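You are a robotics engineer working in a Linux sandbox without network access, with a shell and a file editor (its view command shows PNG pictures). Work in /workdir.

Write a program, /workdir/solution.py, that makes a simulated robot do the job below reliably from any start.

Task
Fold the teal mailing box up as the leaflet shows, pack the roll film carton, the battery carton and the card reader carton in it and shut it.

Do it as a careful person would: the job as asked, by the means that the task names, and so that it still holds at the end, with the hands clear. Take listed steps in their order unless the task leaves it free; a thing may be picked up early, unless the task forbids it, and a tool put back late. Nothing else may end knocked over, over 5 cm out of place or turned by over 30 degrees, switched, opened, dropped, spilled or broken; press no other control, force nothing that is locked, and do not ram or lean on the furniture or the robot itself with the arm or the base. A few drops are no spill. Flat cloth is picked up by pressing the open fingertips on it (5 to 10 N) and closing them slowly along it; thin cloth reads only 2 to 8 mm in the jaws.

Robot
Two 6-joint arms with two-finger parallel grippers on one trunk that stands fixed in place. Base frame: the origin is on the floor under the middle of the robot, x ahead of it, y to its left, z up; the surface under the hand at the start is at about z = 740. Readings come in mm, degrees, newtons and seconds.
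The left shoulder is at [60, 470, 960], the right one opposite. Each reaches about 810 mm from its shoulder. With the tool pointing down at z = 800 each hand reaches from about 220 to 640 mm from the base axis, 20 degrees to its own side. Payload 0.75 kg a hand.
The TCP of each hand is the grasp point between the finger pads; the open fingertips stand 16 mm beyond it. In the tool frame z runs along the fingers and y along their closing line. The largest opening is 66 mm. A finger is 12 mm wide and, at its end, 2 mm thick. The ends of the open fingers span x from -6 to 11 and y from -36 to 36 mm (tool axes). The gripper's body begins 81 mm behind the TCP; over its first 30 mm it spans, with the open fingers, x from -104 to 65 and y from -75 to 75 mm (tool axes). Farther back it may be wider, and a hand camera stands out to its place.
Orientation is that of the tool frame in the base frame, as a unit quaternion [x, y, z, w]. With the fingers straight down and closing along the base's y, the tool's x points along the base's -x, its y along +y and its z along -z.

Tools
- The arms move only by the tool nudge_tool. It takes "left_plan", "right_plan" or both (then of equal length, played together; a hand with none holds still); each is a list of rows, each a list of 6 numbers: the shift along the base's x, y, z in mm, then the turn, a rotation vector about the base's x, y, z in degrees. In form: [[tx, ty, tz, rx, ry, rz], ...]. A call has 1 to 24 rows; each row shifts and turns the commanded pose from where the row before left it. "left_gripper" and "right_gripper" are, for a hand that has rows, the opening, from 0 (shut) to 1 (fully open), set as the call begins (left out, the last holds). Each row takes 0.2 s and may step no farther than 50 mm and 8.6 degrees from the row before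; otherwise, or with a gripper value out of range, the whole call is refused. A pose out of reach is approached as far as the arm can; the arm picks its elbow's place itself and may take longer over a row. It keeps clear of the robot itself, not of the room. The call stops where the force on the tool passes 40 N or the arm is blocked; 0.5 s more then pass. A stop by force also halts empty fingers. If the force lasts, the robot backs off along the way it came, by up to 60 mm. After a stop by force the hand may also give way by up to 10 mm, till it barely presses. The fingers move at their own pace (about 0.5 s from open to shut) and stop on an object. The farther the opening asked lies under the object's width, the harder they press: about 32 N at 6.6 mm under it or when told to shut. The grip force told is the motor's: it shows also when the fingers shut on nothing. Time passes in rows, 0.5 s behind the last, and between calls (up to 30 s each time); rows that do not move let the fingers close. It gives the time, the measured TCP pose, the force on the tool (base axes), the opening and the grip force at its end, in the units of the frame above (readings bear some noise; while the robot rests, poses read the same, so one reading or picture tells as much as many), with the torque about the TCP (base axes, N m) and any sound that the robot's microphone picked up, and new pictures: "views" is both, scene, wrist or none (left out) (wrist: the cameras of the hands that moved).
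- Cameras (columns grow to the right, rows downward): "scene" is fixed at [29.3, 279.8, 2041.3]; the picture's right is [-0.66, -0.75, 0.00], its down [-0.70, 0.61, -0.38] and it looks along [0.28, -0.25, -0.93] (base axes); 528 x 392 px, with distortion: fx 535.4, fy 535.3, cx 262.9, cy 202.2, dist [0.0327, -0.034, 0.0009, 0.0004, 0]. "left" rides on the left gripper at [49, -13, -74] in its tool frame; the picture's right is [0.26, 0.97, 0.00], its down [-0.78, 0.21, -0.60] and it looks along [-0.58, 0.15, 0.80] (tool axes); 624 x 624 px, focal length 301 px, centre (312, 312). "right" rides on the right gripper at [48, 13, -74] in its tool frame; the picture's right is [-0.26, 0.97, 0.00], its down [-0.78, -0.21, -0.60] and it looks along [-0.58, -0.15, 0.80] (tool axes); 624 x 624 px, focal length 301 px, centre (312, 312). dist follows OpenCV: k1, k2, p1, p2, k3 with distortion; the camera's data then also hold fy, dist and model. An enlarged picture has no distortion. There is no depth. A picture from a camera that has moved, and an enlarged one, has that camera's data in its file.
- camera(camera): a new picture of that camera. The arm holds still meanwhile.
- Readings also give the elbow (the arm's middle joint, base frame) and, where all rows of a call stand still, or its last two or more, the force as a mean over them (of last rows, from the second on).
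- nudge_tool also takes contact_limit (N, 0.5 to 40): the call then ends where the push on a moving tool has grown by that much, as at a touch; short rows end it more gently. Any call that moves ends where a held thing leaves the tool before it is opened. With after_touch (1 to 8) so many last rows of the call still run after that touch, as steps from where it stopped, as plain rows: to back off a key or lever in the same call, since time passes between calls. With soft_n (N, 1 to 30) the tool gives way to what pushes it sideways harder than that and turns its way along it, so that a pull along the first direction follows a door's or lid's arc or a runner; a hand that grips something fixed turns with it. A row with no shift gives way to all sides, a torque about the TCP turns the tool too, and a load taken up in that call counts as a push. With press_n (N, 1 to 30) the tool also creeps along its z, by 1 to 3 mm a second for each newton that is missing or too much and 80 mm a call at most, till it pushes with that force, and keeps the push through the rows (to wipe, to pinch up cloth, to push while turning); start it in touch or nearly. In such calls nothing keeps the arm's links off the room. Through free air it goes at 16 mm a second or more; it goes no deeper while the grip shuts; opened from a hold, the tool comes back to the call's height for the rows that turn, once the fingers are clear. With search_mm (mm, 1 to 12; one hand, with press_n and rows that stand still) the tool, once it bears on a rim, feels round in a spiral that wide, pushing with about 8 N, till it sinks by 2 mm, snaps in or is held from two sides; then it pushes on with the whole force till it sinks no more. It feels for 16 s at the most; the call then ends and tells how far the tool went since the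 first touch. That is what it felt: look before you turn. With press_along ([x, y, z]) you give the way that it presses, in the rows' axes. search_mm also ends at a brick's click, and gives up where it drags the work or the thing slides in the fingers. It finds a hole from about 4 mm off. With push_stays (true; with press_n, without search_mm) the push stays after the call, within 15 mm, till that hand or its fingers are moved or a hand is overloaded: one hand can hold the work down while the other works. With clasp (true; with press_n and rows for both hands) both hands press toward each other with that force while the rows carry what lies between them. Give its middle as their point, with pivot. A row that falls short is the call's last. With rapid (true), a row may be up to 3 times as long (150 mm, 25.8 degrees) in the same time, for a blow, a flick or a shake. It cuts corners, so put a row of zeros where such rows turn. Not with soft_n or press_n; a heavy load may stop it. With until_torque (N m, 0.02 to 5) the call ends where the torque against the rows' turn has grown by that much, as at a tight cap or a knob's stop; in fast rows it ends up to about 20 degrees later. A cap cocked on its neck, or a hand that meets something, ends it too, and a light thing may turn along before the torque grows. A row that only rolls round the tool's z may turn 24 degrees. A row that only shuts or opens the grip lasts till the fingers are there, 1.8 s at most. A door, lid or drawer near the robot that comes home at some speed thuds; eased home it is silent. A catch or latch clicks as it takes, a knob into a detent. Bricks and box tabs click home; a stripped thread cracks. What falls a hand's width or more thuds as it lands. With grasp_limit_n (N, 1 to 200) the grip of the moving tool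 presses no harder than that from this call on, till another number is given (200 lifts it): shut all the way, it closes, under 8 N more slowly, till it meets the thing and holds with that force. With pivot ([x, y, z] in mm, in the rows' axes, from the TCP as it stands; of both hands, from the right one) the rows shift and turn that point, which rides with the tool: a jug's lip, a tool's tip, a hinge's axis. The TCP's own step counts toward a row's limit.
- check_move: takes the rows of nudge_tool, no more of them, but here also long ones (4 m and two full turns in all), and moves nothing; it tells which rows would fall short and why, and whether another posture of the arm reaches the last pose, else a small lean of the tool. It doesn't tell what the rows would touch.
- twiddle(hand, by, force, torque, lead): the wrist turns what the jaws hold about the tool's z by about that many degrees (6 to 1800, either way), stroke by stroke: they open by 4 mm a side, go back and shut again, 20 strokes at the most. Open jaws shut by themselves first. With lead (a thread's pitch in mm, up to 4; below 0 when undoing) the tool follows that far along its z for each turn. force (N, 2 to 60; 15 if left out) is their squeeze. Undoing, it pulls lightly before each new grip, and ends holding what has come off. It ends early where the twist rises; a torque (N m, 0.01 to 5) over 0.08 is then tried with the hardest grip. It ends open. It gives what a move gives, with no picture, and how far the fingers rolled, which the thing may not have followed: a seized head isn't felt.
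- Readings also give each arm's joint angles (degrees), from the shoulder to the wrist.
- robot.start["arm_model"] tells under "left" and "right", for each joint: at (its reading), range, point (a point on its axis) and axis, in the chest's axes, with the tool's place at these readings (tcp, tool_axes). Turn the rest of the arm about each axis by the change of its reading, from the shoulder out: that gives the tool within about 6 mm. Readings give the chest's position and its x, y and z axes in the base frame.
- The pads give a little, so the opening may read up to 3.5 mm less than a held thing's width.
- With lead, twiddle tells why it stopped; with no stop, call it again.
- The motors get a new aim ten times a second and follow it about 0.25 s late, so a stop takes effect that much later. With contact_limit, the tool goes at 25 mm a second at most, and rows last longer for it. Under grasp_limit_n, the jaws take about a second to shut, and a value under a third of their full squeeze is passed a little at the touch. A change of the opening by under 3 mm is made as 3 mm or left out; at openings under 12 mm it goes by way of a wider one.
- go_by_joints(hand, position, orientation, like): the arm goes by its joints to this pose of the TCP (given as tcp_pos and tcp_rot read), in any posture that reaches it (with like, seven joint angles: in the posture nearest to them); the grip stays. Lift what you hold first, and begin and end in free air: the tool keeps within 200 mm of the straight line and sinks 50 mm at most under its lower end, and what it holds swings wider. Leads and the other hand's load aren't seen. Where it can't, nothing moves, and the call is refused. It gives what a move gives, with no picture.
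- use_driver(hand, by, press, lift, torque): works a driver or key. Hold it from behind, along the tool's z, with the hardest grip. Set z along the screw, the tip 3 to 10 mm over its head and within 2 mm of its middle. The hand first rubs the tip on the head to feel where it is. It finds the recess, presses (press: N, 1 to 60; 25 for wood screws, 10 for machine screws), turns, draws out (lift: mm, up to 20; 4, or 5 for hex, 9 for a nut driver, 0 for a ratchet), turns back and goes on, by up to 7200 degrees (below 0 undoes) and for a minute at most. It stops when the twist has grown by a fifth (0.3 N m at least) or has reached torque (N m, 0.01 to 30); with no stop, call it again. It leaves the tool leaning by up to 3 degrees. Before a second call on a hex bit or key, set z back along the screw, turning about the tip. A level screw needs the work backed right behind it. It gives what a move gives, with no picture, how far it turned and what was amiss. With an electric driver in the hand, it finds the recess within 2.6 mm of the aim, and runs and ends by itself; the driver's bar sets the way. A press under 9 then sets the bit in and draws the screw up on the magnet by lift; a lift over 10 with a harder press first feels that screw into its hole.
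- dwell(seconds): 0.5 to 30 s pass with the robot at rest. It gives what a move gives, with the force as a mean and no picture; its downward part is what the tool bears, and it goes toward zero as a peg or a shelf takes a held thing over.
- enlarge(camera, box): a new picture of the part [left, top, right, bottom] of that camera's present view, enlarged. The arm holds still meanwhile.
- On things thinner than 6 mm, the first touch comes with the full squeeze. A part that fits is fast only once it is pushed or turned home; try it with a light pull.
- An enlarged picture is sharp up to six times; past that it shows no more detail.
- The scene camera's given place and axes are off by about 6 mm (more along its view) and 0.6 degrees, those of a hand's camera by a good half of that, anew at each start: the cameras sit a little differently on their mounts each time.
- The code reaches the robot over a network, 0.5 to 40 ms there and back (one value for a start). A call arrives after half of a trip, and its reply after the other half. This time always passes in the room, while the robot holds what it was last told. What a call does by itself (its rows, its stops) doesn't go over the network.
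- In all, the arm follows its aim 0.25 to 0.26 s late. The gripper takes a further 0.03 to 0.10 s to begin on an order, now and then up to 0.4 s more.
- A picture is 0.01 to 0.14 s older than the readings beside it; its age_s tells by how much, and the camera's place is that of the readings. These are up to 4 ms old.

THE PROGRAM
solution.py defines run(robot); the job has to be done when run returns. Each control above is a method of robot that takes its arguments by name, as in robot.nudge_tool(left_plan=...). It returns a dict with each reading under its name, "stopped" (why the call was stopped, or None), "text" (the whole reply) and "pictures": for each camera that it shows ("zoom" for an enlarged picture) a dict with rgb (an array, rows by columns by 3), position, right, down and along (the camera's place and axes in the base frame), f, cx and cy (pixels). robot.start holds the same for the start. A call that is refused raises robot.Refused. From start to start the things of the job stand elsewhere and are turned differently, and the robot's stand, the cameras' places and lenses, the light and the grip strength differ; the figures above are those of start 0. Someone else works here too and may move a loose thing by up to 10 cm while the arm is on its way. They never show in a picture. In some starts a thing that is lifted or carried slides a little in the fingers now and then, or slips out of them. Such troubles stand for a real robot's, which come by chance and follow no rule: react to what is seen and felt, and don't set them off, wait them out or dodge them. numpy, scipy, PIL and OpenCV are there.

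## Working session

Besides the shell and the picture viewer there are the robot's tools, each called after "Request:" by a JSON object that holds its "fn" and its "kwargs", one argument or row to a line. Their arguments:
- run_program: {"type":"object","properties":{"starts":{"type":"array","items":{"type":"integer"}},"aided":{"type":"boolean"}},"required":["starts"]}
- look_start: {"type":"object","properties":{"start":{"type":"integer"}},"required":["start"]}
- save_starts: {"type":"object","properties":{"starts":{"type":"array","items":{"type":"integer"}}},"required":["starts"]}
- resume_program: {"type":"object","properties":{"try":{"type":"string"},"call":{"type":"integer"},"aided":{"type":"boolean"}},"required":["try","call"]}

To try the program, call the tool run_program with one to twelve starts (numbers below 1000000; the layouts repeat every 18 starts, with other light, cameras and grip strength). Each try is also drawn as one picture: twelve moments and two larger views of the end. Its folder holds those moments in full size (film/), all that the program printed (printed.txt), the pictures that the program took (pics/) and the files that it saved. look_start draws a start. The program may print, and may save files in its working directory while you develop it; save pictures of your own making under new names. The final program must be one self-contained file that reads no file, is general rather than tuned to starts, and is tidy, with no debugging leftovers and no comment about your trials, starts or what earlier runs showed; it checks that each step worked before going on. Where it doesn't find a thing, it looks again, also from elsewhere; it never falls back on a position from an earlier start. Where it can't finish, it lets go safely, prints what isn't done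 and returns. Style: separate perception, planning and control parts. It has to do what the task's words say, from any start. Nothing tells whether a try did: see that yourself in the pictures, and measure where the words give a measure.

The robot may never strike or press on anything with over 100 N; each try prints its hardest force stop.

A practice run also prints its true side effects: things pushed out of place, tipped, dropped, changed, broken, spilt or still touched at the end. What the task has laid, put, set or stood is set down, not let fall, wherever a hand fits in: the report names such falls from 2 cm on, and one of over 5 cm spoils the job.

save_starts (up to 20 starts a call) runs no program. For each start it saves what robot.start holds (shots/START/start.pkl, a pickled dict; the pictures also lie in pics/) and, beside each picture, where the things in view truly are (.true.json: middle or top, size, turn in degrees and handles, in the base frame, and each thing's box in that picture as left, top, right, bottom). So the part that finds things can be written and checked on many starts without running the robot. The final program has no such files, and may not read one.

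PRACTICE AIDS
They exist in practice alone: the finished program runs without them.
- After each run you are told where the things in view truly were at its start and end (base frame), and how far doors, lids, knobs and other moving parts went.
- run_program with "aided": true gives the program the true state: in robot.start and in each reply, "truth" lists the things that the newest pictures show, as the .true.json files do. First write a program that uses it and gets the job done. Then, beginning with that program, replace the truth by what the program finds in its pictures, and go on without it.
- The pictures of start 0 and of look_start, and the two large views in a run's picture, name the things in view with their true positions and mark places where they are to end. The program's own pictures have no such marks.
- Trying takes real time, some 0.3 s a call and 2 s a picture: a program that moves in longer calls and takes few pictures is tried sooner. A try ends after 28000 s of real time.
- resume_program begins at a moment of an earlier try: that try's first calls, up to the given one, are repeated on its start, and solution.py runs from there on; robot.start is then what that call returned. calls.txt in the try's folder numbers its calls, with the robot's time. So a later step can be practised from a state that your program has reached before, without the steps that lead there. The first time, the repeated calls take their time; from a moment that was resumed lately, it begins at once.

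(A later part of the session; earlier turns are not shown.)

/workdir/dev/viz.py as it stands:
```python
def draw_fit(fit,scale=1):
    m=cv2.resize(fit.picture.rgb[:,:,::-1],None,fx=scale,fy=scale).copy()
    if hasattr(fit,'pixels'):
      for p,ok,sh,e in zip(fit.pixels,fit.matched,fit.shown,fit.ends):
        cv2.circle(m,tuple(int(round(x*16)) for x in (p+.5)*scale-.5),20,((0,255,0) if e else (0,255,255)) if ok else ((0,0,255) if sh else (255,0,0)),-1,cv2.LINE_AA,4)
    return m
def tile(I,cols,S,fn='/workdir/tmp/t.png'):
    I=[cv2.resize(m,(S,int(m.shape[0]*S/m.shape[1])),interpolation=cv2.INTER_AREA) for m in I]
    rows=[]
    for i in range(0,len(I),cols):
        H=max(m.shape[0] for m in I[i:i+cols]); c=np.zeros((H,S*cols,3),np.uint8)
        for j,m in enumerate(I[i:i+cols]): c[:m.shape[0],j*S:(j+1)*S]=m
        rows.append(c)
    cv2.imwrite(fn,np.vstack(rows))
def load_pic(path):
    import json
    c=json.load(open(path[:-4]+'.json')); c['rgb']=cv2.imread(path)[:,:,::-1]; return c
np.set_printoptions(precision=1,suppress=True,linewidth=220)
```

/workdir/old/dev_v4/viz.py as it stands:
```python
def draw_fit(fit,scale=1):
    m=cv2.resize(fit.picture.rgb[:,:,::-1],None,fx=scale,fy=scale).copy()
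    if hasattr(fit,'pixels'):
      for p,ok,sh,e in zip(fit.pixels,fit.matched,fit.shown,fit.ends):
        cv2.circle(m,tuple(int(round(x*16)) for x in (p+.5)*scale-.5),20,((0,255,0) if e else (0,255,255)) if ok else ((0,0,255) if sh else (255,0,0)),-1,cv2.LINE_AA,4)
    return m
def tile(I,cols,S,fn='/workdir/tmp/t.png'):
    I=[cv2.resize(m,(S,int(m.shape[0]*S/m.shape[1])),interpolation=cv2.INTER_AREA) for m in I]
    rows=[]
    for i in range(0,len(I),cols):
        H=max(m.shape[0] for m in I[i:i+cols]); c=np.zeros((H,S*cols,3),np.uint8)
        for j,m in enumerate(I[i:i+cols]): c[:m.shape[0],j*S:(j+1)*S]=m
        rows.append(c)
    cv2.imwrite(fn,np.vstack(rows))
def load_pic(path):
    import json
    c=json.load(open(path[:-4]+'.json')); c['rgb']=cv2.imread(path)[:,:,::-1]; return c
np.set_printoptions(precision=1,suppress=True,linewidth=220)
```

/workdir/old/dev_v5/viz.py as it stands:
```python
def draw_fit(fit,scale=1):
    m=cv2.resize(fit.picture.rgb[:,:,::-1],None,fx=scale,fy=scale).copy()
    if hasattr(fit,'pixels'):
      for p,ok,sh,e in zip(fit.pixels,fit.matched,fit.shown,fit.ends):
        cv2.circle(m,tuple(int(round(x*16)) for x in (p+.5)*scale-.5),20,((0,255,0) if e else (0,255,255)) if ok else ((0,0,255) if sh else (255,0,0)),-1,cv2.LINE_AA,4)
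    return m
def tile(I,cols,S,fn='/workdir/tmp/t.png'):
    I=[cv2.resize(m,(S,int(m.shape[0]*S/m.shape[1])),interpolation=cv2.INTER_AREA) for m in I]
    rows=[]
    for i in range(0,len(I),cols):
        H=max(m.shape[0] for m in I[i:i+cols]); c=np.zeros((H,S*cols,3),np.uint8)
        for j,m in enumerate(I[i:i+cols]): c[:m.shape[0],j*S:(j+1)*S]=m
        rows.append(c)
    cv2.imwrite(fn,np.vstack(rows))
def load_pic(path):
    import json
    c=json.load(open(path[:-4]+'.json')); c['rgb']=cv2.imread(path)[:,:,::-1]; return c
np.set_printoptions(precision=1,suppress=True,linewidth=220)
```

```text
truly, at the start (base frame, mm): teal mailing box middle [409.0, 68.0, 741.0], turned -37.0 degrees; roll film carton middle [421.0, -374.0, 762.0], turned 12.0 degrees; teal mailing box inside top [410.0, 70.0, 743.0], turned -37.0 degrees; battery carton middle [411.0, -289.0, 759.0], turned 3.0 degrees; card reader carton middle [394.0, -206.0, 758.0], turned 11.0 degrees; mail order work board middle [408.0, -290.0, 744.0], turned 8.0 degrees; white plug middle [550.0, -380.0, 745.0], turned -90.0 degrees; teal mailing box front wall middle [351.0, -11.0, 741.0], turned to -0.0 degrees (shut 90.0, open 0.0); teal mailing box wall top middle [333.0, -35.0, 741.0], turned to -0.0 degrees (shut 90.0, open 0.0); green plug middle [547.0, -414.0, 746.0], turned -90.0 degrees; teal mailing box left front ear middle [260.0, 57.0, 741.0], turned to -0.0 degrees (shut 90.0, open 0.0); teal mailing box left side middle [318.0, 136.0, 741.0], turned to -0.0 degrees (shut 90.0, open 0.0); teal mailing box inner wall middle [315.0, -58.0, 741.0], turned to -0.0 degrees (shut 90.0, open 0.0); yellow plug middle [539.0, -451.0, 747.0], turned -90.0 degrees; teal mailing box right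 front ear middle [442.0, -77.0, 741.0], turned to -0.0 degrees (shut 90.0, open 0.0); teal mailing box right side middle [500.0, 1.0, 741.0], turned to -0.0 degrees (shut 90.0, open 0.0)
truly, at the end (base frame, mm): teal mailing box middle [338.0, 30.0, 741.0], turned -5.0 degrees; teal mailing box inside top [338.0, 32.0, 743.0], turned -5.0 degrees; mail order work board middle [409.0, -289.0, 744.0], turned 8.0 degrees; blue plug middle [550.0, 560.0, 746.0], turned -90.0 degrees; red plug middle [550.0, 600.0, 746.0], turned -90.0 degrees; yellow plug middle [539.0, -451.0, 747.0], turned -90.0 degrees; green plug middle [547.0, -414.0, 746.0], turned -90.0 degrees; white plug middle [550.0, -380.0, 745.0], turned -90.0 degrees
truly, parts that move: teal mailing box front wall turns from 90 (shut) to 0 (open) degrees: -0 at the start, -0.2 to 90.8 on the way, 89.5 at the end; teal mailing box wall top turns from 90 (shut) to 0 (open) degrees: -0 at the start, -0.3 to 90.1 on the way, 89.8 at the end; teal mailing box left front ear turns from 90 (shut) to 0 (open) degrees: -0 at the start, -10.4 to 145 on the way, 89.6 at the end; teal mailing box left side turns from 90 (shut) to 0 (open) degrees: -0 at the start, -0 to 140.5 on the way, 89.5 at the end; teal mailing box inner wall turns from 90 (shut) to 0 (open) degrees: -0 at the start, -0.1 to 120.9 on the way, 90.4 at the end; teal mailing box right front ear turns from 90 (shut) to 0 (open) degrees: -0 at the start, -9.8 to 143.9 on the way, 89.6 at the end; teal mailing box right side turns from 90 (shut) to 0 (open) degrees: -0 at the start, -0 to 140.1 on the way, 89.5 at the end; teal mailing box left lid wing turns from 90 (shut) to 0 (open) degrees: 0 at the start, 0 to 172 on the way, 91.1 at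 the end
While lifting the right side wall: the edge has slipped out of the fingers
The box is folded, packed and shut.

start 91: the program ran to its end; ended at 1341 s after 638 calls; force stops 0; side effects: none; picture: runs/095_start91/film.png
truly, at the start (base frame, mm): teal mailing box middle [360.0, 111.0, 741.0], turned -12.0 degrees; roll film carton middle [604.0, -172.0, 762.0], turned 100.0 degrees; teal mailing box inside top [361.0, 112.0, 743.0], turned -12.0 degrees; battery carton middle [519.0, -177.0, 759.0], turned 91.0 degrees; card reader carton middle [435.0, -190.0, 758.0], turned 99.0 degrees; teal mailing box left side middle [250.0, 135.0, 741.0], turned to -0.0 degrees (shut 90.0, open 0.0); teal mailing box left front ear middle [229.0, 39.0, 741.0], turned to -0.0 degrees (shut 90.0, open 0.0); teal mailing box front wall middle [340.0, 15.0, 741.0], turned to -0.0 degrees (shut 90.0, open 0.0); mail order work board middle [519.0, -180.0, 744.0], turned 96.0 degrees; teal mailing box left back ear middle [271.0, 230.0, 741.0], turned to 0.0 degrees (shut 90.0, open 0.0); teal mailing box wall top middle [333.0, -14.0, 741.0], turned to -0.0 degrees (shut 90.0, open 0.0); white plug middle [500.0, -330.0, 745.0], turned -90.0 degrees; teal mailing box inner wall middle [327.0, -43.0, 741.0], turned to 0.0 degrees (shut 90.0, open 0.0); teal mailing box back wall middle [381.0, 207.0, 741.0], turned to -0.0 degrees (shut 90.0, open 0.0); green plug middle [497.0, -364.0, 746.0], turned -90.0 degrees; yellow plug middle [489.0, -401.0, 747.0], turned -90.0 degrees
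truly, at the end (base frame, mm): teal mailing box middle [335.0, 28.0, 741.0], turned -4.0 degrees; teal mailing box inside top [335.0, 29.0, 743.0], turned -4.0 degrees; yellow plug middle [489.0, -401.0, 747.0], turned -90.0 degrees; green plug middle [497.0, -364.0, 746.0], turned -90.0 degrees; white plug middle [500.0, -330.0, 745.0], turned -90.0 degrees; red plug middle [499.0, 650.0, 746.0], turned -90.0 degrees; blue plug middle [499.0, 610.0, 746.0], turned -90.0 degrees; mail order work board middle [520.0, -180.0, 744.0], turned 96.0 degrees
truly, parts that move: teal mailing box left side turns from 90 (shut) to 0 (open) degrees: -0 at the start, -0 to 142.2 on the way, 89.5 at the end; teal mailing box left front ear turns from 90 (shut) to 0 (open) degrees: -0 at the start, -13.8 to 144.1 on the way, 89.6 at the end; teal mailing box front wall turns from 90 (shut) to 0 (open) degrees: -0 at the start, -0.3 to 90.8 on the way, 89.5 at the end; teal mailing box left back ear turns from 90 (shut) to 0 (open) degrees: 0 at the start, -13.7 to 172 on the way, 89.8 at the end; teal mailing box wall top turns from 90 (shut) to 0 (open) degrees: -0 at the start, -0.3 to 89.4 on the way, 88.1 at the end; teal mailing box inner wall turns from 90 (shut) to 0 (open) degrees: 0 at the start, 0 to 120.7 on the way, 91.1 at the end; teal mailing box back wall turns from 90 (shut) to 0 (open) degrees: -0 at the start, -1.6 to 90.5 on the way, 87.8 at the end; teal mailing box right front ear turns from 90 (shut) to 0 (open) degrees: -0 at the start, -7.1 to 144.1 on the way, 89.6 at the end
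While lifting the right wing: the edge has slipped out of the fingers
The box is folded, packed and shut.

start 92: the program ran to its end; ended at 1290 s after 645 calls; force stops 0; side effects: none; picture: runs/095_start92/film.png
truly, at the start (base frame, mm): teal mailing box middle [366.0, 97.0, 741.0], turned -34.0 degrees; roll film carton middle [409.0, -200.0, 762.0], turned -96.0 degrees; teal mailing box inside top [367.0, 98.0, 743.0], turned -34.0 degrees; battery carton middle [492.0, -218.0, 759.0], turned -105.0 degrees; card reader carton middle [577.0, -229.0, 758.0], turned -97.0 degrees; teal mailing box left side middle [272.0, 160.0, 741.0], turned to -0.0 degrees (shut 90.0, open 0.0); teal mailing box front wall middle [311.0, 15.0, 741.0], turned to -0.0 degrees (shut 90.0, open 0.0); teal mailing box back wall middle [421.0, 178.0, 741.0], turned to -0.0 degrees (shut 90.0, open 0.0); teal mailing box left front ear middle [218.0, 79.0, 741.0], turned to -0.0 degrees (shut 90.0, open 0.0); teal mailing box left back ear middle [327.0, 241.0, 741.0], turned to 0.0 degrees (shut 90.0, open 0.0); teal mailing box wall top middle [294.0, -10.0, 741.0], turned to -0.0 degrees (shut 90.0, open 0.0); teal mailing box right side middle [460.0, 33.0, 741.0], turned to -0.0 degrees (shut 90.0, open 0.0); teal mailing box inner wall middle [278.0, -34.0, 741.0], turned to -0.0 degrees (shut 90.0, open 0.0); white plug middle [500.0, -330.0, 745.0], turned -90.0 degrees; teal mailing box right front ear middle [405.0, -47.0, 741.0], turned to -0.0 degrees (shut 90.0, open 0.0); teal mailing box right back ear middle [514.0, 114.0, 741.0], turned to 0.0 degrees (shut 90.0, open 0.0)
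truly, at the end (base frame, mm): teal mailing box middle [330.0, 27.0, 741.0], turned -5.0 degrees; teal mailing box inside top [331.0, 29.0, 743.0], turned -5.0 degrees; yellow plug middle [489.0, -401.0, 747.0], turned -90.0 degrees; green plug middle [497.0, -364.0, 746.0], turned -90.0 degrees; blue plug middle [500.0, 610.0, 746.0], turned -90.0 degrees; white plug middle [500.0, -330.0, 745.0], turned -90.0 degrees; red plug middle [500.0, 650.0, 746.0], turned -90.0 degrees; mail order work board middle [493.0, -215.0, 744.0], turned -100.0 degrees; teal mailing box left back ear middle [279.0, 100.0, 768.0], turned to 89.9 degrees (shut 90.0, open 0.0); teal mailing box back wall middle [337.0, 100.0, 768.0], turned to 87.8 degrees (shut 90.0, open 0.0)
truly, parts that move: teal mailing box left side turns from 90 (shut) to 0 (open) degrees: -0 at the start, -0 to 142.7 on the way, 89.5 at the end; teal mailing box front wall turns from 90 (shut) to 0 (open) degrees: -0 at the start, -0.2 to 90.9 on the way, 89.5 at the end; teal mailing box back wall turns from 90 (shut) to 0 (open) degrees: -0 at the start, -1.3 to 90.6 on the way, 87.8 at the end; teal mailing box left front ear turns from 90 (shut) to 0 (open) degrees: -0 at the start, -14.8 to 143.4 on the way, 89.6 at the end; teal mailing box left back ear turns from 90 (shut) to 0 (open) degrees: 0 at the start, -14.8 to 172 on the way, 89.9 at the end; teal mailing box wall top turns from 90 (shut) to 0 (open) degrees: -0 at the start, -0 to 90.2 on the way, 89.2 at the end; teal mailing box right side turns from 90 (shut) to 0 (open) degrees: -0 at the start, -0 to 139.6 on the way, 89.6 at the end; teal mailing box inner wall turns from 90 (shut) to 0 (open) degrees: -0 at the start, -0.3 to 121.7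 on the way, 90.8 at the end
While lifting the right side wall: the edge has slipped out of the fingers
While lifting the right wing: the edge has slipped out of the fingers
The box is folded, packed and shut.

start 93: the program ran to its end; ended at 1278 s after 623 calls; force stops 0; side effects: none; picture: runs/095_start93/film.png
truly, at the start (base frame, mm): teal mailing box middle [429.0, -24.0, 741.0], turned 10.0 degrees; roll film carton middle [544.0, -299.0, 762.0], turned 88.0 degrees; teal mailing box inside top [428.0, -22.0, 743.0], turned 10.0 degrees; battery carton middle [459.0, -287.0, 759.0], turned 79.0 degrees; card reader carton middle [374.0, -284.0, 758.0], turned 87.0 degrees; teal mailing box left back ear middle [301.0, 53.0, 741.0], turned to 0.0 degrees (shut 90.0, open 0.0); teal mailing box left side middle [317.0, -43.0, 741.0], turned to -0.0 degrees (shut 90.0, open 0.0); teal mailing box back wall middle [412.0, 73.0, 741.0], turned to -0.0 degrees (shut 90.0, open 0.0); teal mailing box left front ear middle [334.0, -139.0, 741.0], turned to -0.0 degrees (shut 90.0, open 0.0); teal mailing box left lid wing middle [295.0, 150.0, 741.0], turned to 0.0 degrees (shut 90.0, open 0.0); mail order work board middle [459.0, -291.0, 744.0], turned 84.0 degrees; teal mailing box lid middle [396.0, 165.0, 741.0], turned to 0.0 degrees (shut 90.0, open 0.0); teal mailing box front wall middle [445.0, -121.0, 741.0], turned to -0.0 degrees (shut 90.0, open 0.0); teal mailing box wall top middle [450.0, -150.0, 741.0], turned to -0.0 degrees (shut 90.0, open 0.0); white plug middle [550.0, -430.0, 745.0], turned -90.0 degrees; teal mailing box inner wall middle [456.0, -179.0, 741.0], turned to -0.0 degrees (shut 90.0, open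 0.0)
truly, at the end (base frame, mm): teal mailing box middle [338.0, 29.0, 741.0], turned -6.0 degrees; teal mailing box inside top [339.0, 31.0, 743.0], turned -6.0 degrees; blue plug middle [550.0, 510.0, 746.0], turned -90.0 degrees; yellow plug middle [539.0, -501.0, 747.0], turned -90.0 degrees; green plug middle [547.0, -464.0, 746.0], turned -90.0 degrees; red plug middle [550.0, 550.0, 746.0], turned -90.0 degrees; mail order work board middle [459.0, -290.0, 744.0], turned 84.0 degrees; white plug middle [550.0, -430.0, 745.0], turned -90.0 degrees; teal mailing box left back ear middle [289.0, 103.0, 768.0], turned to 89.7 degrees (shut 90.0, open 0.0); teal mailing box back wall middle [346.0, 101.0, 768.0], turned to 87.7 degrees (shut 90.0, open 0.0)
truly, parts that move: teal mailing box left back ear turns from 90 (shut) to 0 (open) degrees: 0 at the start, -16.2 to 172 on the way, 89.7 at the end; teal mailing box left side turns from 90 (shut) to 0 (open) degrees: -0 at the start, -0 to 143.1 on the way, 89.5 at the end; teal mailing box back wall turns from 90 (shut) to 0 (open) degrees: -0 at the start, -1.2 to 90.6 on the way, 87.7 at the end; teal mailing box left front ear turns from 90 (shut) to 0 (open) degrees: -0 at the start, -16.2 to 142.8 on the way, 89.6 at the end; teal mailing box left lid wing turns from 90 (shut) to 0 (open) degrees: 0 at the start, 0 to 172 on the way, 91.1 at the end; teal mailing box lid turns from 90 (shut) to 0 (open) degrees: 0 at the start, -0.2 to 93.7 on the way, 93.7 at the end; teal mailing box front wall turns from 90 (shut) to 0 (open) degrees: -0 at the start, -0.2 to 91.2 on the way, 89.5 at the end; teal mailing box wall top turns from 90 (shut) to 0 (open) degrees: -0 at the start, -0 to 90.1 on the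 way, 89.3 at the end
While lifting the right side wall: the edge has slipped out of the fingers
The box is folded, packed and shut.

start 94: the program ran to its end; ended at 1313 s after 639 calls; force stops 0; side effects: none; picture: runs/095_start94/film.png
truly, at the start (base frame, mm): teal mailing box middle [487.0, 131.0, 741.0], turned 26.0 degrees; roll film carton middle [401.0, -154.0, 762.0], turned -78.0 degrees; teal mailing box inside top [487.0, 133.0, 743.0], turned 26.0 degrees; battery carton middle [485.0, -145.0, 759.0], turned -87.0 degrees; card reader carton middle [569.0, -129.0, 758.0], turned -79.0 degrees; teal mailing box left back ear middle [343.0, 168.0, 741.0], turned to 0.0 degrees (shut 90.0, open 0.0); teal mailing box back wall middle [444.0, 219.0, 741.0], turned to -0.0 degrees (shut 90.0, open 0.0); teal mailing box left lid wing middle [310.0, 260.0, 741.0], turned to 0.0 degrees (shut 90.0, open 0.0); teal mailing box lid middle [403.0, 303.0, 741.0], turned to 0.0 degrees (shut 90.0, open 0.0); teal mailing box left side middle [386.0, 81.0, 741.0], turned to -0.0 degrees (shut 90.0, open 0.0); teal mailing box lid flap middle [363.0, 382.0, 741.0], turned to 0.0 degrees (shut 90.0, open 0.0); teal mailing box right back ear middle [545.0, 269.0, 741.0], turned to 0.0 degrees (shut 90.0, open 0.0); teal mailing box right lid wing middle [493.0, 351.0, 741.0], turned to 0.0 degrees (shut 90.0, open 0.0); teal mailing box left front ear middle [429.0, -6.0, 741.0], turned to -0.0 degrees (shut 90.0, open 0.0); teal mailing box right side middle [589.0, 181.0, 741.0], turned to -0.0 degrees (shut 90.0, open 0.0); teal mailing box front wall middle [531.0, 43.0, 741.0], turned to -0.0 degrees (shut 90.0, open 0.0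)
truly, at the end (base frame, mm): teal mailing box middle [331.0, 25.0, 741.0], turned -7.0 degrees; teal mailing box inside top [331.0, 27.0, 743.0], turned -7.0 degrees; yellow plug middle [539.0, -351.0, 747.0], turned -90.0 degrees; blue plug middle [550.0, 660.0, 746.0], turned -90.0 degrees; green plug middle [547.0, -314.0, 746.0], turned -90.0 degrees; red plug middle [550.0, 700.0, 746.0], turned -90.0 degrees; white plug middle [550.0, -280.0, 745.0], turned -90.0 degrees; teal mailing box left back ear middle [283.0, 100.0, 768.0], turned to 89.6 degrees (shut 90.0, open 0.0); teal mailing box back wall middle [340.0, 98.0, 768.0], turned to 87.7 degrees (shut 90.0, open 0.0)
truly, parts that move: teal mailing box left back ear turns from 90 (shut) to 0 (open) degrees: 0 at the start, -13.3 to 172 on the way, 89.6 at the end; teal mailing box back wall turns from 90 (shut) to 0 (open) degrees: -0 at the start, -1.3 to 90.5 on the way, 87.7 at the end; teal mailing box left lid wing turns from 90 (shut) to 0 (open) degrees: 0 at the start, 0 to 172 on the way, 90.9 at the end; teal mailing box lid turns from 90 (shut) to 0 (open) degrees: 0 at the start, -0.1 to 94 on the way, 94 at the end; teal mailing box left side turns from 90 (shut) to 0 (open) degrees: -0 at the start, -0 to 141.8 on the way, 89.6 at the end; teal mailing box lid flap turns from 90 (shut) to 0 (open) degrees: 0 at the start, 0 to 112.5 on the way, 85.8 at the end; teal mailing box right back ear turns from 90 (shut) to 0 (open) degrees: 0 at the start, -7.9 to 172 on the way, 90.1 at the end; teal mailing box right lid wing turns from 90 (shut) to 0 (open) degrees: 0 at the start, 0 to 172 on the way, 90.4 at the end
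While lifting the right wing: the edge has slipped out of the fingers
While lifting the left wing: the edge has slipped out of the fingers
The box is folded, packed and shut.

start 95: the program ran to its end; ended at 1250 s after 606 calls; force stops 0; side effects: none; picture: runs/095_start95/film.png
truly, at the start (base frame, mm): teal mailing box middle [352.0, 77.0, 741.0], turned -2.0 degrees; roll film carton middle [535.0, -252.0, 762.0], turned 82.0 degrees; teal mailing box inside top [352.0, 79.0, 743.0], turned -2.0 degrees; battery carton middle [453.0, -231.0, 759.0], turned 73.0 degrees; card reader carton middle [369.0, -217.0, 758.0], turned 81.0 degrees; teal mailing box back wall middle [356.0, 175.0, 741.0], turned to -0.0 degrees (shut 90.0, open 0.0); mail order work board middle [452.0, -234.0, 744.0], turned 78.0 degrees; teal mailing box left side middle [239.0, 82.0, 741.0], turned to -0.0 degrees (shut 90.0, open 0.0); teal mailing box front wall middle [348.0, -21.0, 741.0], turned to -0.0 degrees (shut 90.0, open 0.0); teal mailing box right side middle [465.0, 72.0, 741.0], turned to -0.0 degrees (shut 90.0, open 0.0); teal mailing box left back ear middle [243.0, 180.0, 741.0], turned to 0.0 degrees (shut 90.0, open 0.0); teal mailing box wall top middle [346.0, -51.0, 741.0], turned to -0.0 degrees (shut 90.0, open 0.0); teal mailing box right back ear middle [469.0, 170.0, 741.0], turned to 0.0 degrees (shut 90.0, open 0.0); teal mailing box left front ear middle [235.0, -15.0, 741.0], turned to -0.0 degrees (shut 90.0, open 0.0); white plug middle [450.0, -380.0, 745.0], turned -90.0 degrees; teal mailing box right front ear middle [461.0, -25.0, 741.0], turned to -0.0 degrees (shut 90.0, open 0.0)
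truly, at the end (base frame, mm): teal mailing box middle [332.0, 23.0, 741.0], turned -6.0 degrees; teal mailing box inside top [332.0, 25.0, 743.0], turned -6.0 degrees; blue plug middle [450.0, 560.0, 746.0], turned -90.0 degrees; red plug middle [450.0, 600.0, 746.0], turned -90.0 degrees; yellow plug middle [439.0, -451.0, 747.0], turned -90.0 degrees; green plug middle [447.0, -414.0, 746.0], turned -90.0 degrees; white plug middle [450.0, -380.0, 745.0], turned -90.0 degrees; mail order work board middle [453.0, -233.0, 744.0], turned 78.0 degrees; blue lead middle [620.0, 560.0, 743.0]; red lead middle [620.0, 600.0, 743.0]; yellow lead middle [620.0, -450.0, 743.0]; green lead middle [620.0, -415.0, 743.0]; white lead middle [620.0, -380.0, 743.0]
truly, parts that move: teal mailing box back wall turns from 90 (shut) to 0 (open) degrees: -0 at the start, -1.2 to 90.5 on the way, 88.9 at the end; teal mailing box left side turns from 90 (shut) to 0 (open) degrees: -0 at the start, -0 to 140.9 on the way, 89.5 at the end; teal mailing box front wall turns from 90 (shut) to 0 (open) degrees: -0 at the start, -0.5 to 90.8 on the way, 89.5 at the end; teal mailing box right side turns from 90 (shut) to 0 (open) degrees: -0 at the start, -0 to 139.3 on the way, 89.5 at the end; teal mailing box left back ear turns from 90 (shut) to 0 (open) degrees: 0 at the start, -11.2 to 172 on the way, 90.9 at the end; teal mailing box wall top turns from 90 (shut) to 0 (open) degrees: -0 at the start, -0.4 to 89.4 on the way, 87.8 at the end; teal mailing box right back ear turns from 90 (shut) to 0 (open) degrees: 0 at the start, -7.8 to 172 on the way, 91 at the end; teal mailing box left front ear turns from 90 (shut) to 0 (open) degrees: -0 at the start, -11.2 to 142.2 on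 the way, 89.6 at the end
While lifting the right wing: the edge has slipped out of the fingers
The box is folded, packed and shut.
```

```bash
cd /workdir && md5sum solution.py old/final_v5.py && ls runs | tail -14 && cat tmp/chk.py && python3 tmp/chk.py 095
```

```text
57dfd8949dea9eb47ca013967483f94d  solution.py
57dfd8949dea9eb47ca013967483f94d  old/final_v5.py
093_start77
094_start77
095_start84
095_start85
095_start86
095_start87
095_start88
095_start89
095_start90
095_start91
095_start92
095_start93
095_start94
095_start95
import sys,glob,re
import cv2,numpy as np
exec(open('dev/viz.py').read())
run=sys.argv[1]; A=[];B=[]
for d in sorted(glob.glob(f'runs/{run}_start*'),key=lambda d:int(d.split('start')[1])):
    P=sorted(glob.glob(d+'/pics/*.png'),key=lambda p:int(re.search(r'/(\d+)_',p.split('pics')[1]).group(1)))
    for L,kind in((A,('right','left')),(B,('zoom',))):
        m=cv2.imread([p for p in P if p[:-4].split('_')[-1] in kind][-1]); cv2.putText(m,d.split('start')[1],(8,40),0,1.3,(0,0,255),3); L.append(m[:430] if L is A else m)
tile(A,4,400,'tmp/t.png'); tile(B,4,400,'tmp/t2.png')
```

View /workdir/tmp/t.png

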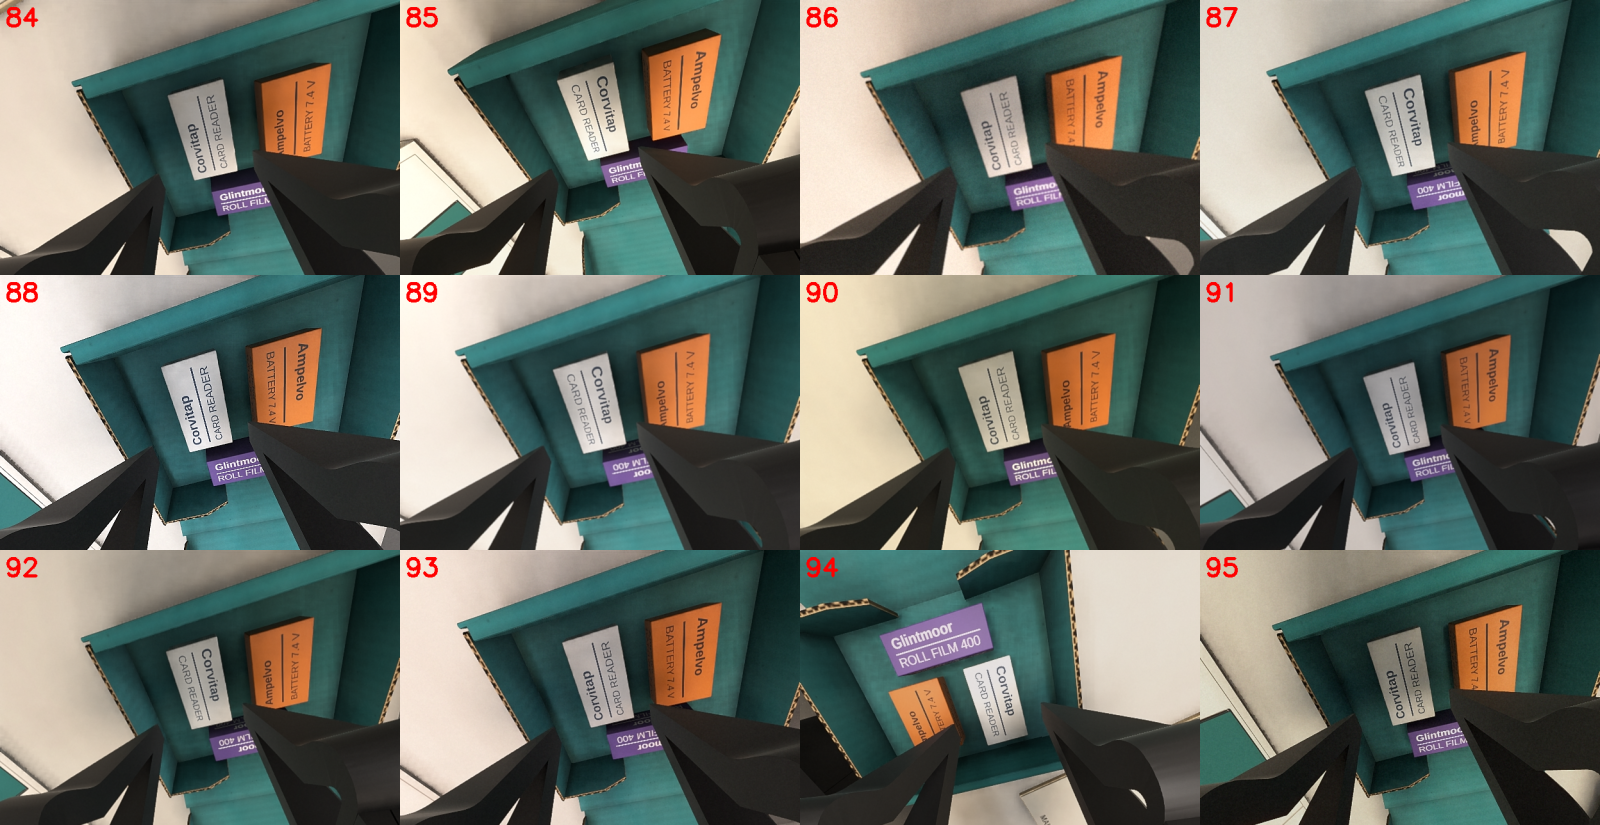

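View /workdir/tmp/t2.png

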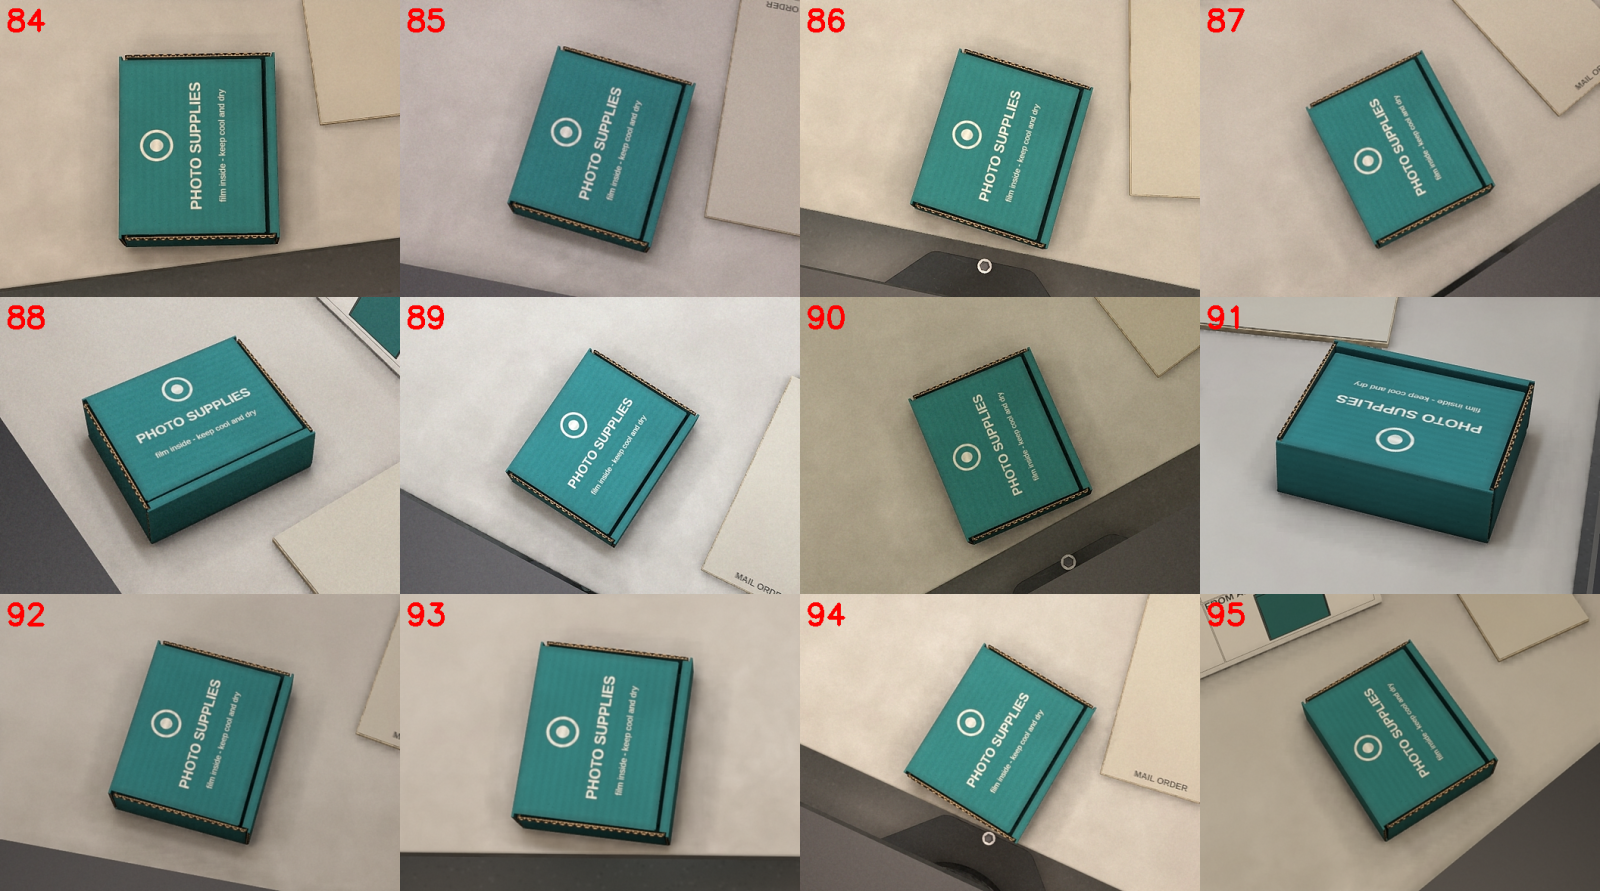

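```bash
cd /workdir; ls tmp | grep -i -E "leaf|sheet"
```

```text
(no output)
```

```bash
cd /workdir && grep -n -E "open\(|pickle|imwrite|np\.save|truth|import |#" solution.py | grep -v -- "# -----" | head -70; sed -n 1,30p solution.py
```

```text
11:import re
12:from collections import Counter
13:from contextlib import suppress
14:from functools import lru_cache
15:from itertools import groupby, islice, product, takewhile
17:import cv2
18:import numpy as np
19:from scipy.optimize import least_squares
20:from scipy.spatial import cKDTree
21:from scipy.spatial.transform import Rotation
24:# Models: geometry, the arms and the card
175:CARD = 3.0  # the card's thickness
176:PLATE_X, PLATE_Z = 178.0, 845.0  # the front edge of the plate that carries the arms
280:# Perception: fitting the box and the cartons to pictures
592:    # How large the errors may be: the joints' offsets, the camera's shift and turn, and the shoulder's shift.
628:BOARD = 8.0  # the thickness of the board on which the cartons lie
629:CLEAR, FAINT = 0.65, 0.45  # a carton that shows more clearly is surely there, one that shows more faintly is not
777:    # The corners of the table within reach on the robot's right, and of that together with the box's place:
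936:# Planning: strokes for the hands, rated for reach and room, and routes to them
1175:ENOUGH = 16.0  # a margin (mm or degrees) beyond which more is no better
1549:PACKING = {"roll film": (0, 40.5, 0), "battery": (-31, -14, 90), "card reader": (31, -16, 90)}  # x, y, yaw
1550:HOLD = vec(-76, -54.6), vec(76, 60)  # the corners of the floor that the wings and the flap leave free
1551:HOVER = 78.0  # the height at which a carton clears the walls
1738:# Control: the soft arms, the calls to the robot, and the moves of the two hands
1744:    # By how many degrees each joint stays off its command:
1745:    SAG = vec(0, 0.203, 0.088, 0.705, 0.6, 0)  # for each N m of the arm's weight
1746:    REST = vec(0, 0.147, 0.086, 0, 0, 0)  # always
1747:    FRICTION = vec(0.138, 0.57, 0.076, 0.106, 0.238, 0.168)  # against its motion
1748:    LOAD_FRICTION = vec(0, 0.084, 0.102, 0, 0, 0)  # against its motion, for each N m of the arm's weight
1749:    GIVE = vec(0.25, 0.21, 0.14, 0.8, 0.48, 2.0)  # for each N m of the tool's push
2081:# The job
"""Folds a teal mailing box up from its flat blank, packs three cartons in it and shuts it.

The blank serves as a target to calibrate the arms and the cameras. After that the program repeats one cycle: it
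fits a hinged model of the card to a picture, takes the first step of the job that isn't done, slides the box to where
the hands can do that step, and does it. Card springs back, so most creases are bent farther than they are to stay.

Lengths are in mm, angles in degrees and forces in newtons. Poses are 4 x 4 matrices. The box's frame lies under the
middle of its base, with x toward its right side wall, y toward its lid and z up.
"""

import re
from collections import Counter
from contextlib import suppress
from functools import lru_cache
from itertools import groupby, islice, product, takewhile

import cv2
import numpy as np
from scipy.optimize import least_squares
from scipy.spatial import cKDTree
from scipy.spatial.transform import Rotation

# ----------------------------------------------------------------------------------------------------------------------
# Models: geometry, the arms and the card
# ----------------------------------------------------------------------------------------------------------------------

HANDS = ("left", "right")
EX, EY, EZ = np.eye(3)
```

```bash
cd /workdir && sed -n 2081,2215p solution.py
```

```text
# The job
# ----------------------------------------------------------------------------------------------------------------------

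WORDS = dict(sideL="left side wall", sideR="right side wall", earFL="left front ear", earFR="right front ear",
             earBL="left back ear", earBR="right back ear", wingL="left wing", wingR="right wing", flap="lid flap")


class Job:
    """The steps of the job, and their order. A step is tried once for each of the detours, with the box that far
    (x, y, yaw) from its usual place."""

    DETOURS = ((0, 0, 0), (0, 0, 0), (6, -10, -4), (-5, 8, 4), (0, 0, 0), (0, -15, 0), (8, 5, 3), (0, 0, 0))

    def __init__(self, robot):
        self.rig, self.world = Rig(robot), World()
        self.hands = Hands(self.rig, self.world)
        self.eyes = Eyes(self.rig, self.hands, self.world)
        self.arms = self.rig.arms
        self.tries, self.repeat = Counter(), 0
        self.carried_out, self.passed, self.lifted = set(), set(), set()

    def steps(self):
        """Each step: its name, by how much (degrees or mm) it isn't done, where the box has to lie for it
        (x, y, yaw), what does it, and the creases or the carton that this works on."""
        a = self.world.angles

        def fold(name, least, station, action, verb="folding"):
            return f"{verb} the {WORDS[name]}", least - a[name], station, action, (name,)

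        def from_flat(name, least, station):
            flat = name not in self.lifted and a[name] < min(least - 10, 55)
            yield f"lifting the {WORDS[name]}", np.inf if flat else 0, station, self.lift_edge, (name,)
            yield fold(name, least, station, self.fold_up)

        if not is_locked(a):
            far, near, front = (395, 155, 7), (315, 172, 0), (320, 110, -10)
            yield from from_flat("sideR", 50, (308, 155, 7))
            yield from from_flat("sideL", 50, far)
            for side, station in (("L", far), ("R", near)):
                yield fold("earF" + side, 64, station, self.fold_ear)
                yield fold("earB" + side, 60, station, self.fold_ear)
                yield fold("side" + side, 65, station, self.stand_side, "standing")
            end = on_inner_wall(*(a[name] for name in FRONT), WIDTHS["inner"])[0]
            yield "lifting the inner wall", 14 - end[2], near, self.lift_edge, FRONT[::-1]
            yield "creasing the inner wall", 40 - a["top"] - a["inner"], front, self.crease_inner, FRONT
            yield "raising the front wall", 18 - a["front"], front, self.raise_front, FRONT
            yield "locking the inner wall", np.inf, front, self.roll_front, FRONT
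        station = 330, 43, 0
        if a["back"] < 12:
            yield from from_flat("wingR", 87, (335, 50, 10))
            yield from from_flat("wingL", 87, (345, 60, -20))
            yield from from_flat("flap", 45, station)
            yield fold("earBR", 87, station, self.fold_ear, "squaring")
            yield fold("earBL", 87, station, self.fold_ear, "squaring")
        yield "raising the back wall", 18 - a["back"], station, self.raise_lid, ("back", "lid")
        yield "standing the back wall", 32 - a["back"], station, self.stand_back, ("back", "lid")
        for name in CARTONS:
            yield f"packing the {name} carton", 0 if name in self.world.packed else np.inf, station, self.pack, (name,)
        yield "shutting the lid", 0 if is_shut(a) else np.inf, station, self.shut, COVER
        for what, action in (("pressing the front wall home", self.press_front), ("pressing the lid", self.press_lid)):
            yield what, 0 if what in self.carried_out else np.inf, station, action, ()

    def open_steps(self):
        """The steps that aren't done. One that has been tried may fall a little short, and one that has been left
        behind is taken up again only if it has come far undone."""
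        def leeway(what):
            return 15 if what in self.passed else 3 * min(self.tries[what], 3)

        return [step for step in self.steps() if step[1] > leeway(step[0])]

    def work(self):
        self.eyes.survey()
        while steps := self.open_steps():
            what, _, station, action, things = steps[0]
            self.passed.update(takewhile(lambda name: name != what, (step[0] for step in self.steps())))
            self.passed.discard(what)
            if self.tries[what] >= len(self.DETOURS):
                return
            if not is_tucked(self.world.angles):
                station = np.add(station, self.DETOURS[self.tries[what]])
                self.bring(flat_pose(*station, self.world.box[2, 3]), self.tries[what] > 0)
            self.repeat = self.tries[what]
            self.tries[what] += 1
            if self.attempt(what, action, *things):
                self.carried_out.add(what)

    def attempt(self, what, action, *things):
        """Does one thing and looks what has come of it."""
        creases = [thing for thing in things if isinstance(thing, str) and thing in CREASES]
        went_through = self.guarded(what, action, *things)
        if not any(self.guarded("looking at the box", self.eyes.look, *creases) for _ in range(3)):
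            raise Trouble("it isn't known how the box stands")
        return went_through

    def guarded(self, what, action, *things):
        """Whether an action goes through. If it doesn't, the hands are freed."""
        try:
            action(*things)
        except (Trouble, self.rig.robot.Refused) as trouble:
            print(f"While {what}: {trouble}")
            with suppress(Trouble):
                self.hands.let_go(*HANDS)
            return False
        return True

    def bring(self, station, exactly):
        """Slides the box to where a step needs it, in shorter goes if that fails."""
        world, share = self.world, 1.0
        for _ in range(10):
            shift = inverse(world.box) @ station
            if max(np.linalg.norm(shift[:2, 3]) / 12, abs(yaw_of(shift)) / 6) < (0.6 if exactly else 1) or share < 0.2:
                return
            goal = blend(world.box, next_stage(world.box, station), share)
            slid = self.attempt("sliding the box", self.tow if is_locked(world.angles) else self.drag, goal)
            share = 1.0 if slid else share / 2

    def hold(self, hand, stroke, first=True):
        self.hands.reach(hand, stroke)
        if first:
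            self.eyes.confirm()
        self.hands.perform(hand, stroke)
        self.hands.press_harder(hand)

    def drag(self, goal):
        """Slides the card over the table under the fingertips of both hands, if both can get at it."""
        world, hands, stages = self.world, self.hands, stages_between(self.world.box, goal)
        room = world.room()
        worth, *strokes = best_pair(*(rated(arm, drags(arm, stages, room), np.eye(4), room)
                                      for arm in self.arms.values()))
        if worth == -np.inf:
            return self.tow(goal)
        strokes = dict(zip(HANDS, strokes))
        for hand, stroke in strokes.items():
            hands.reach(hand, stroke.seen_from(inverse(world.box)))
        self.eyes.confirm()
```

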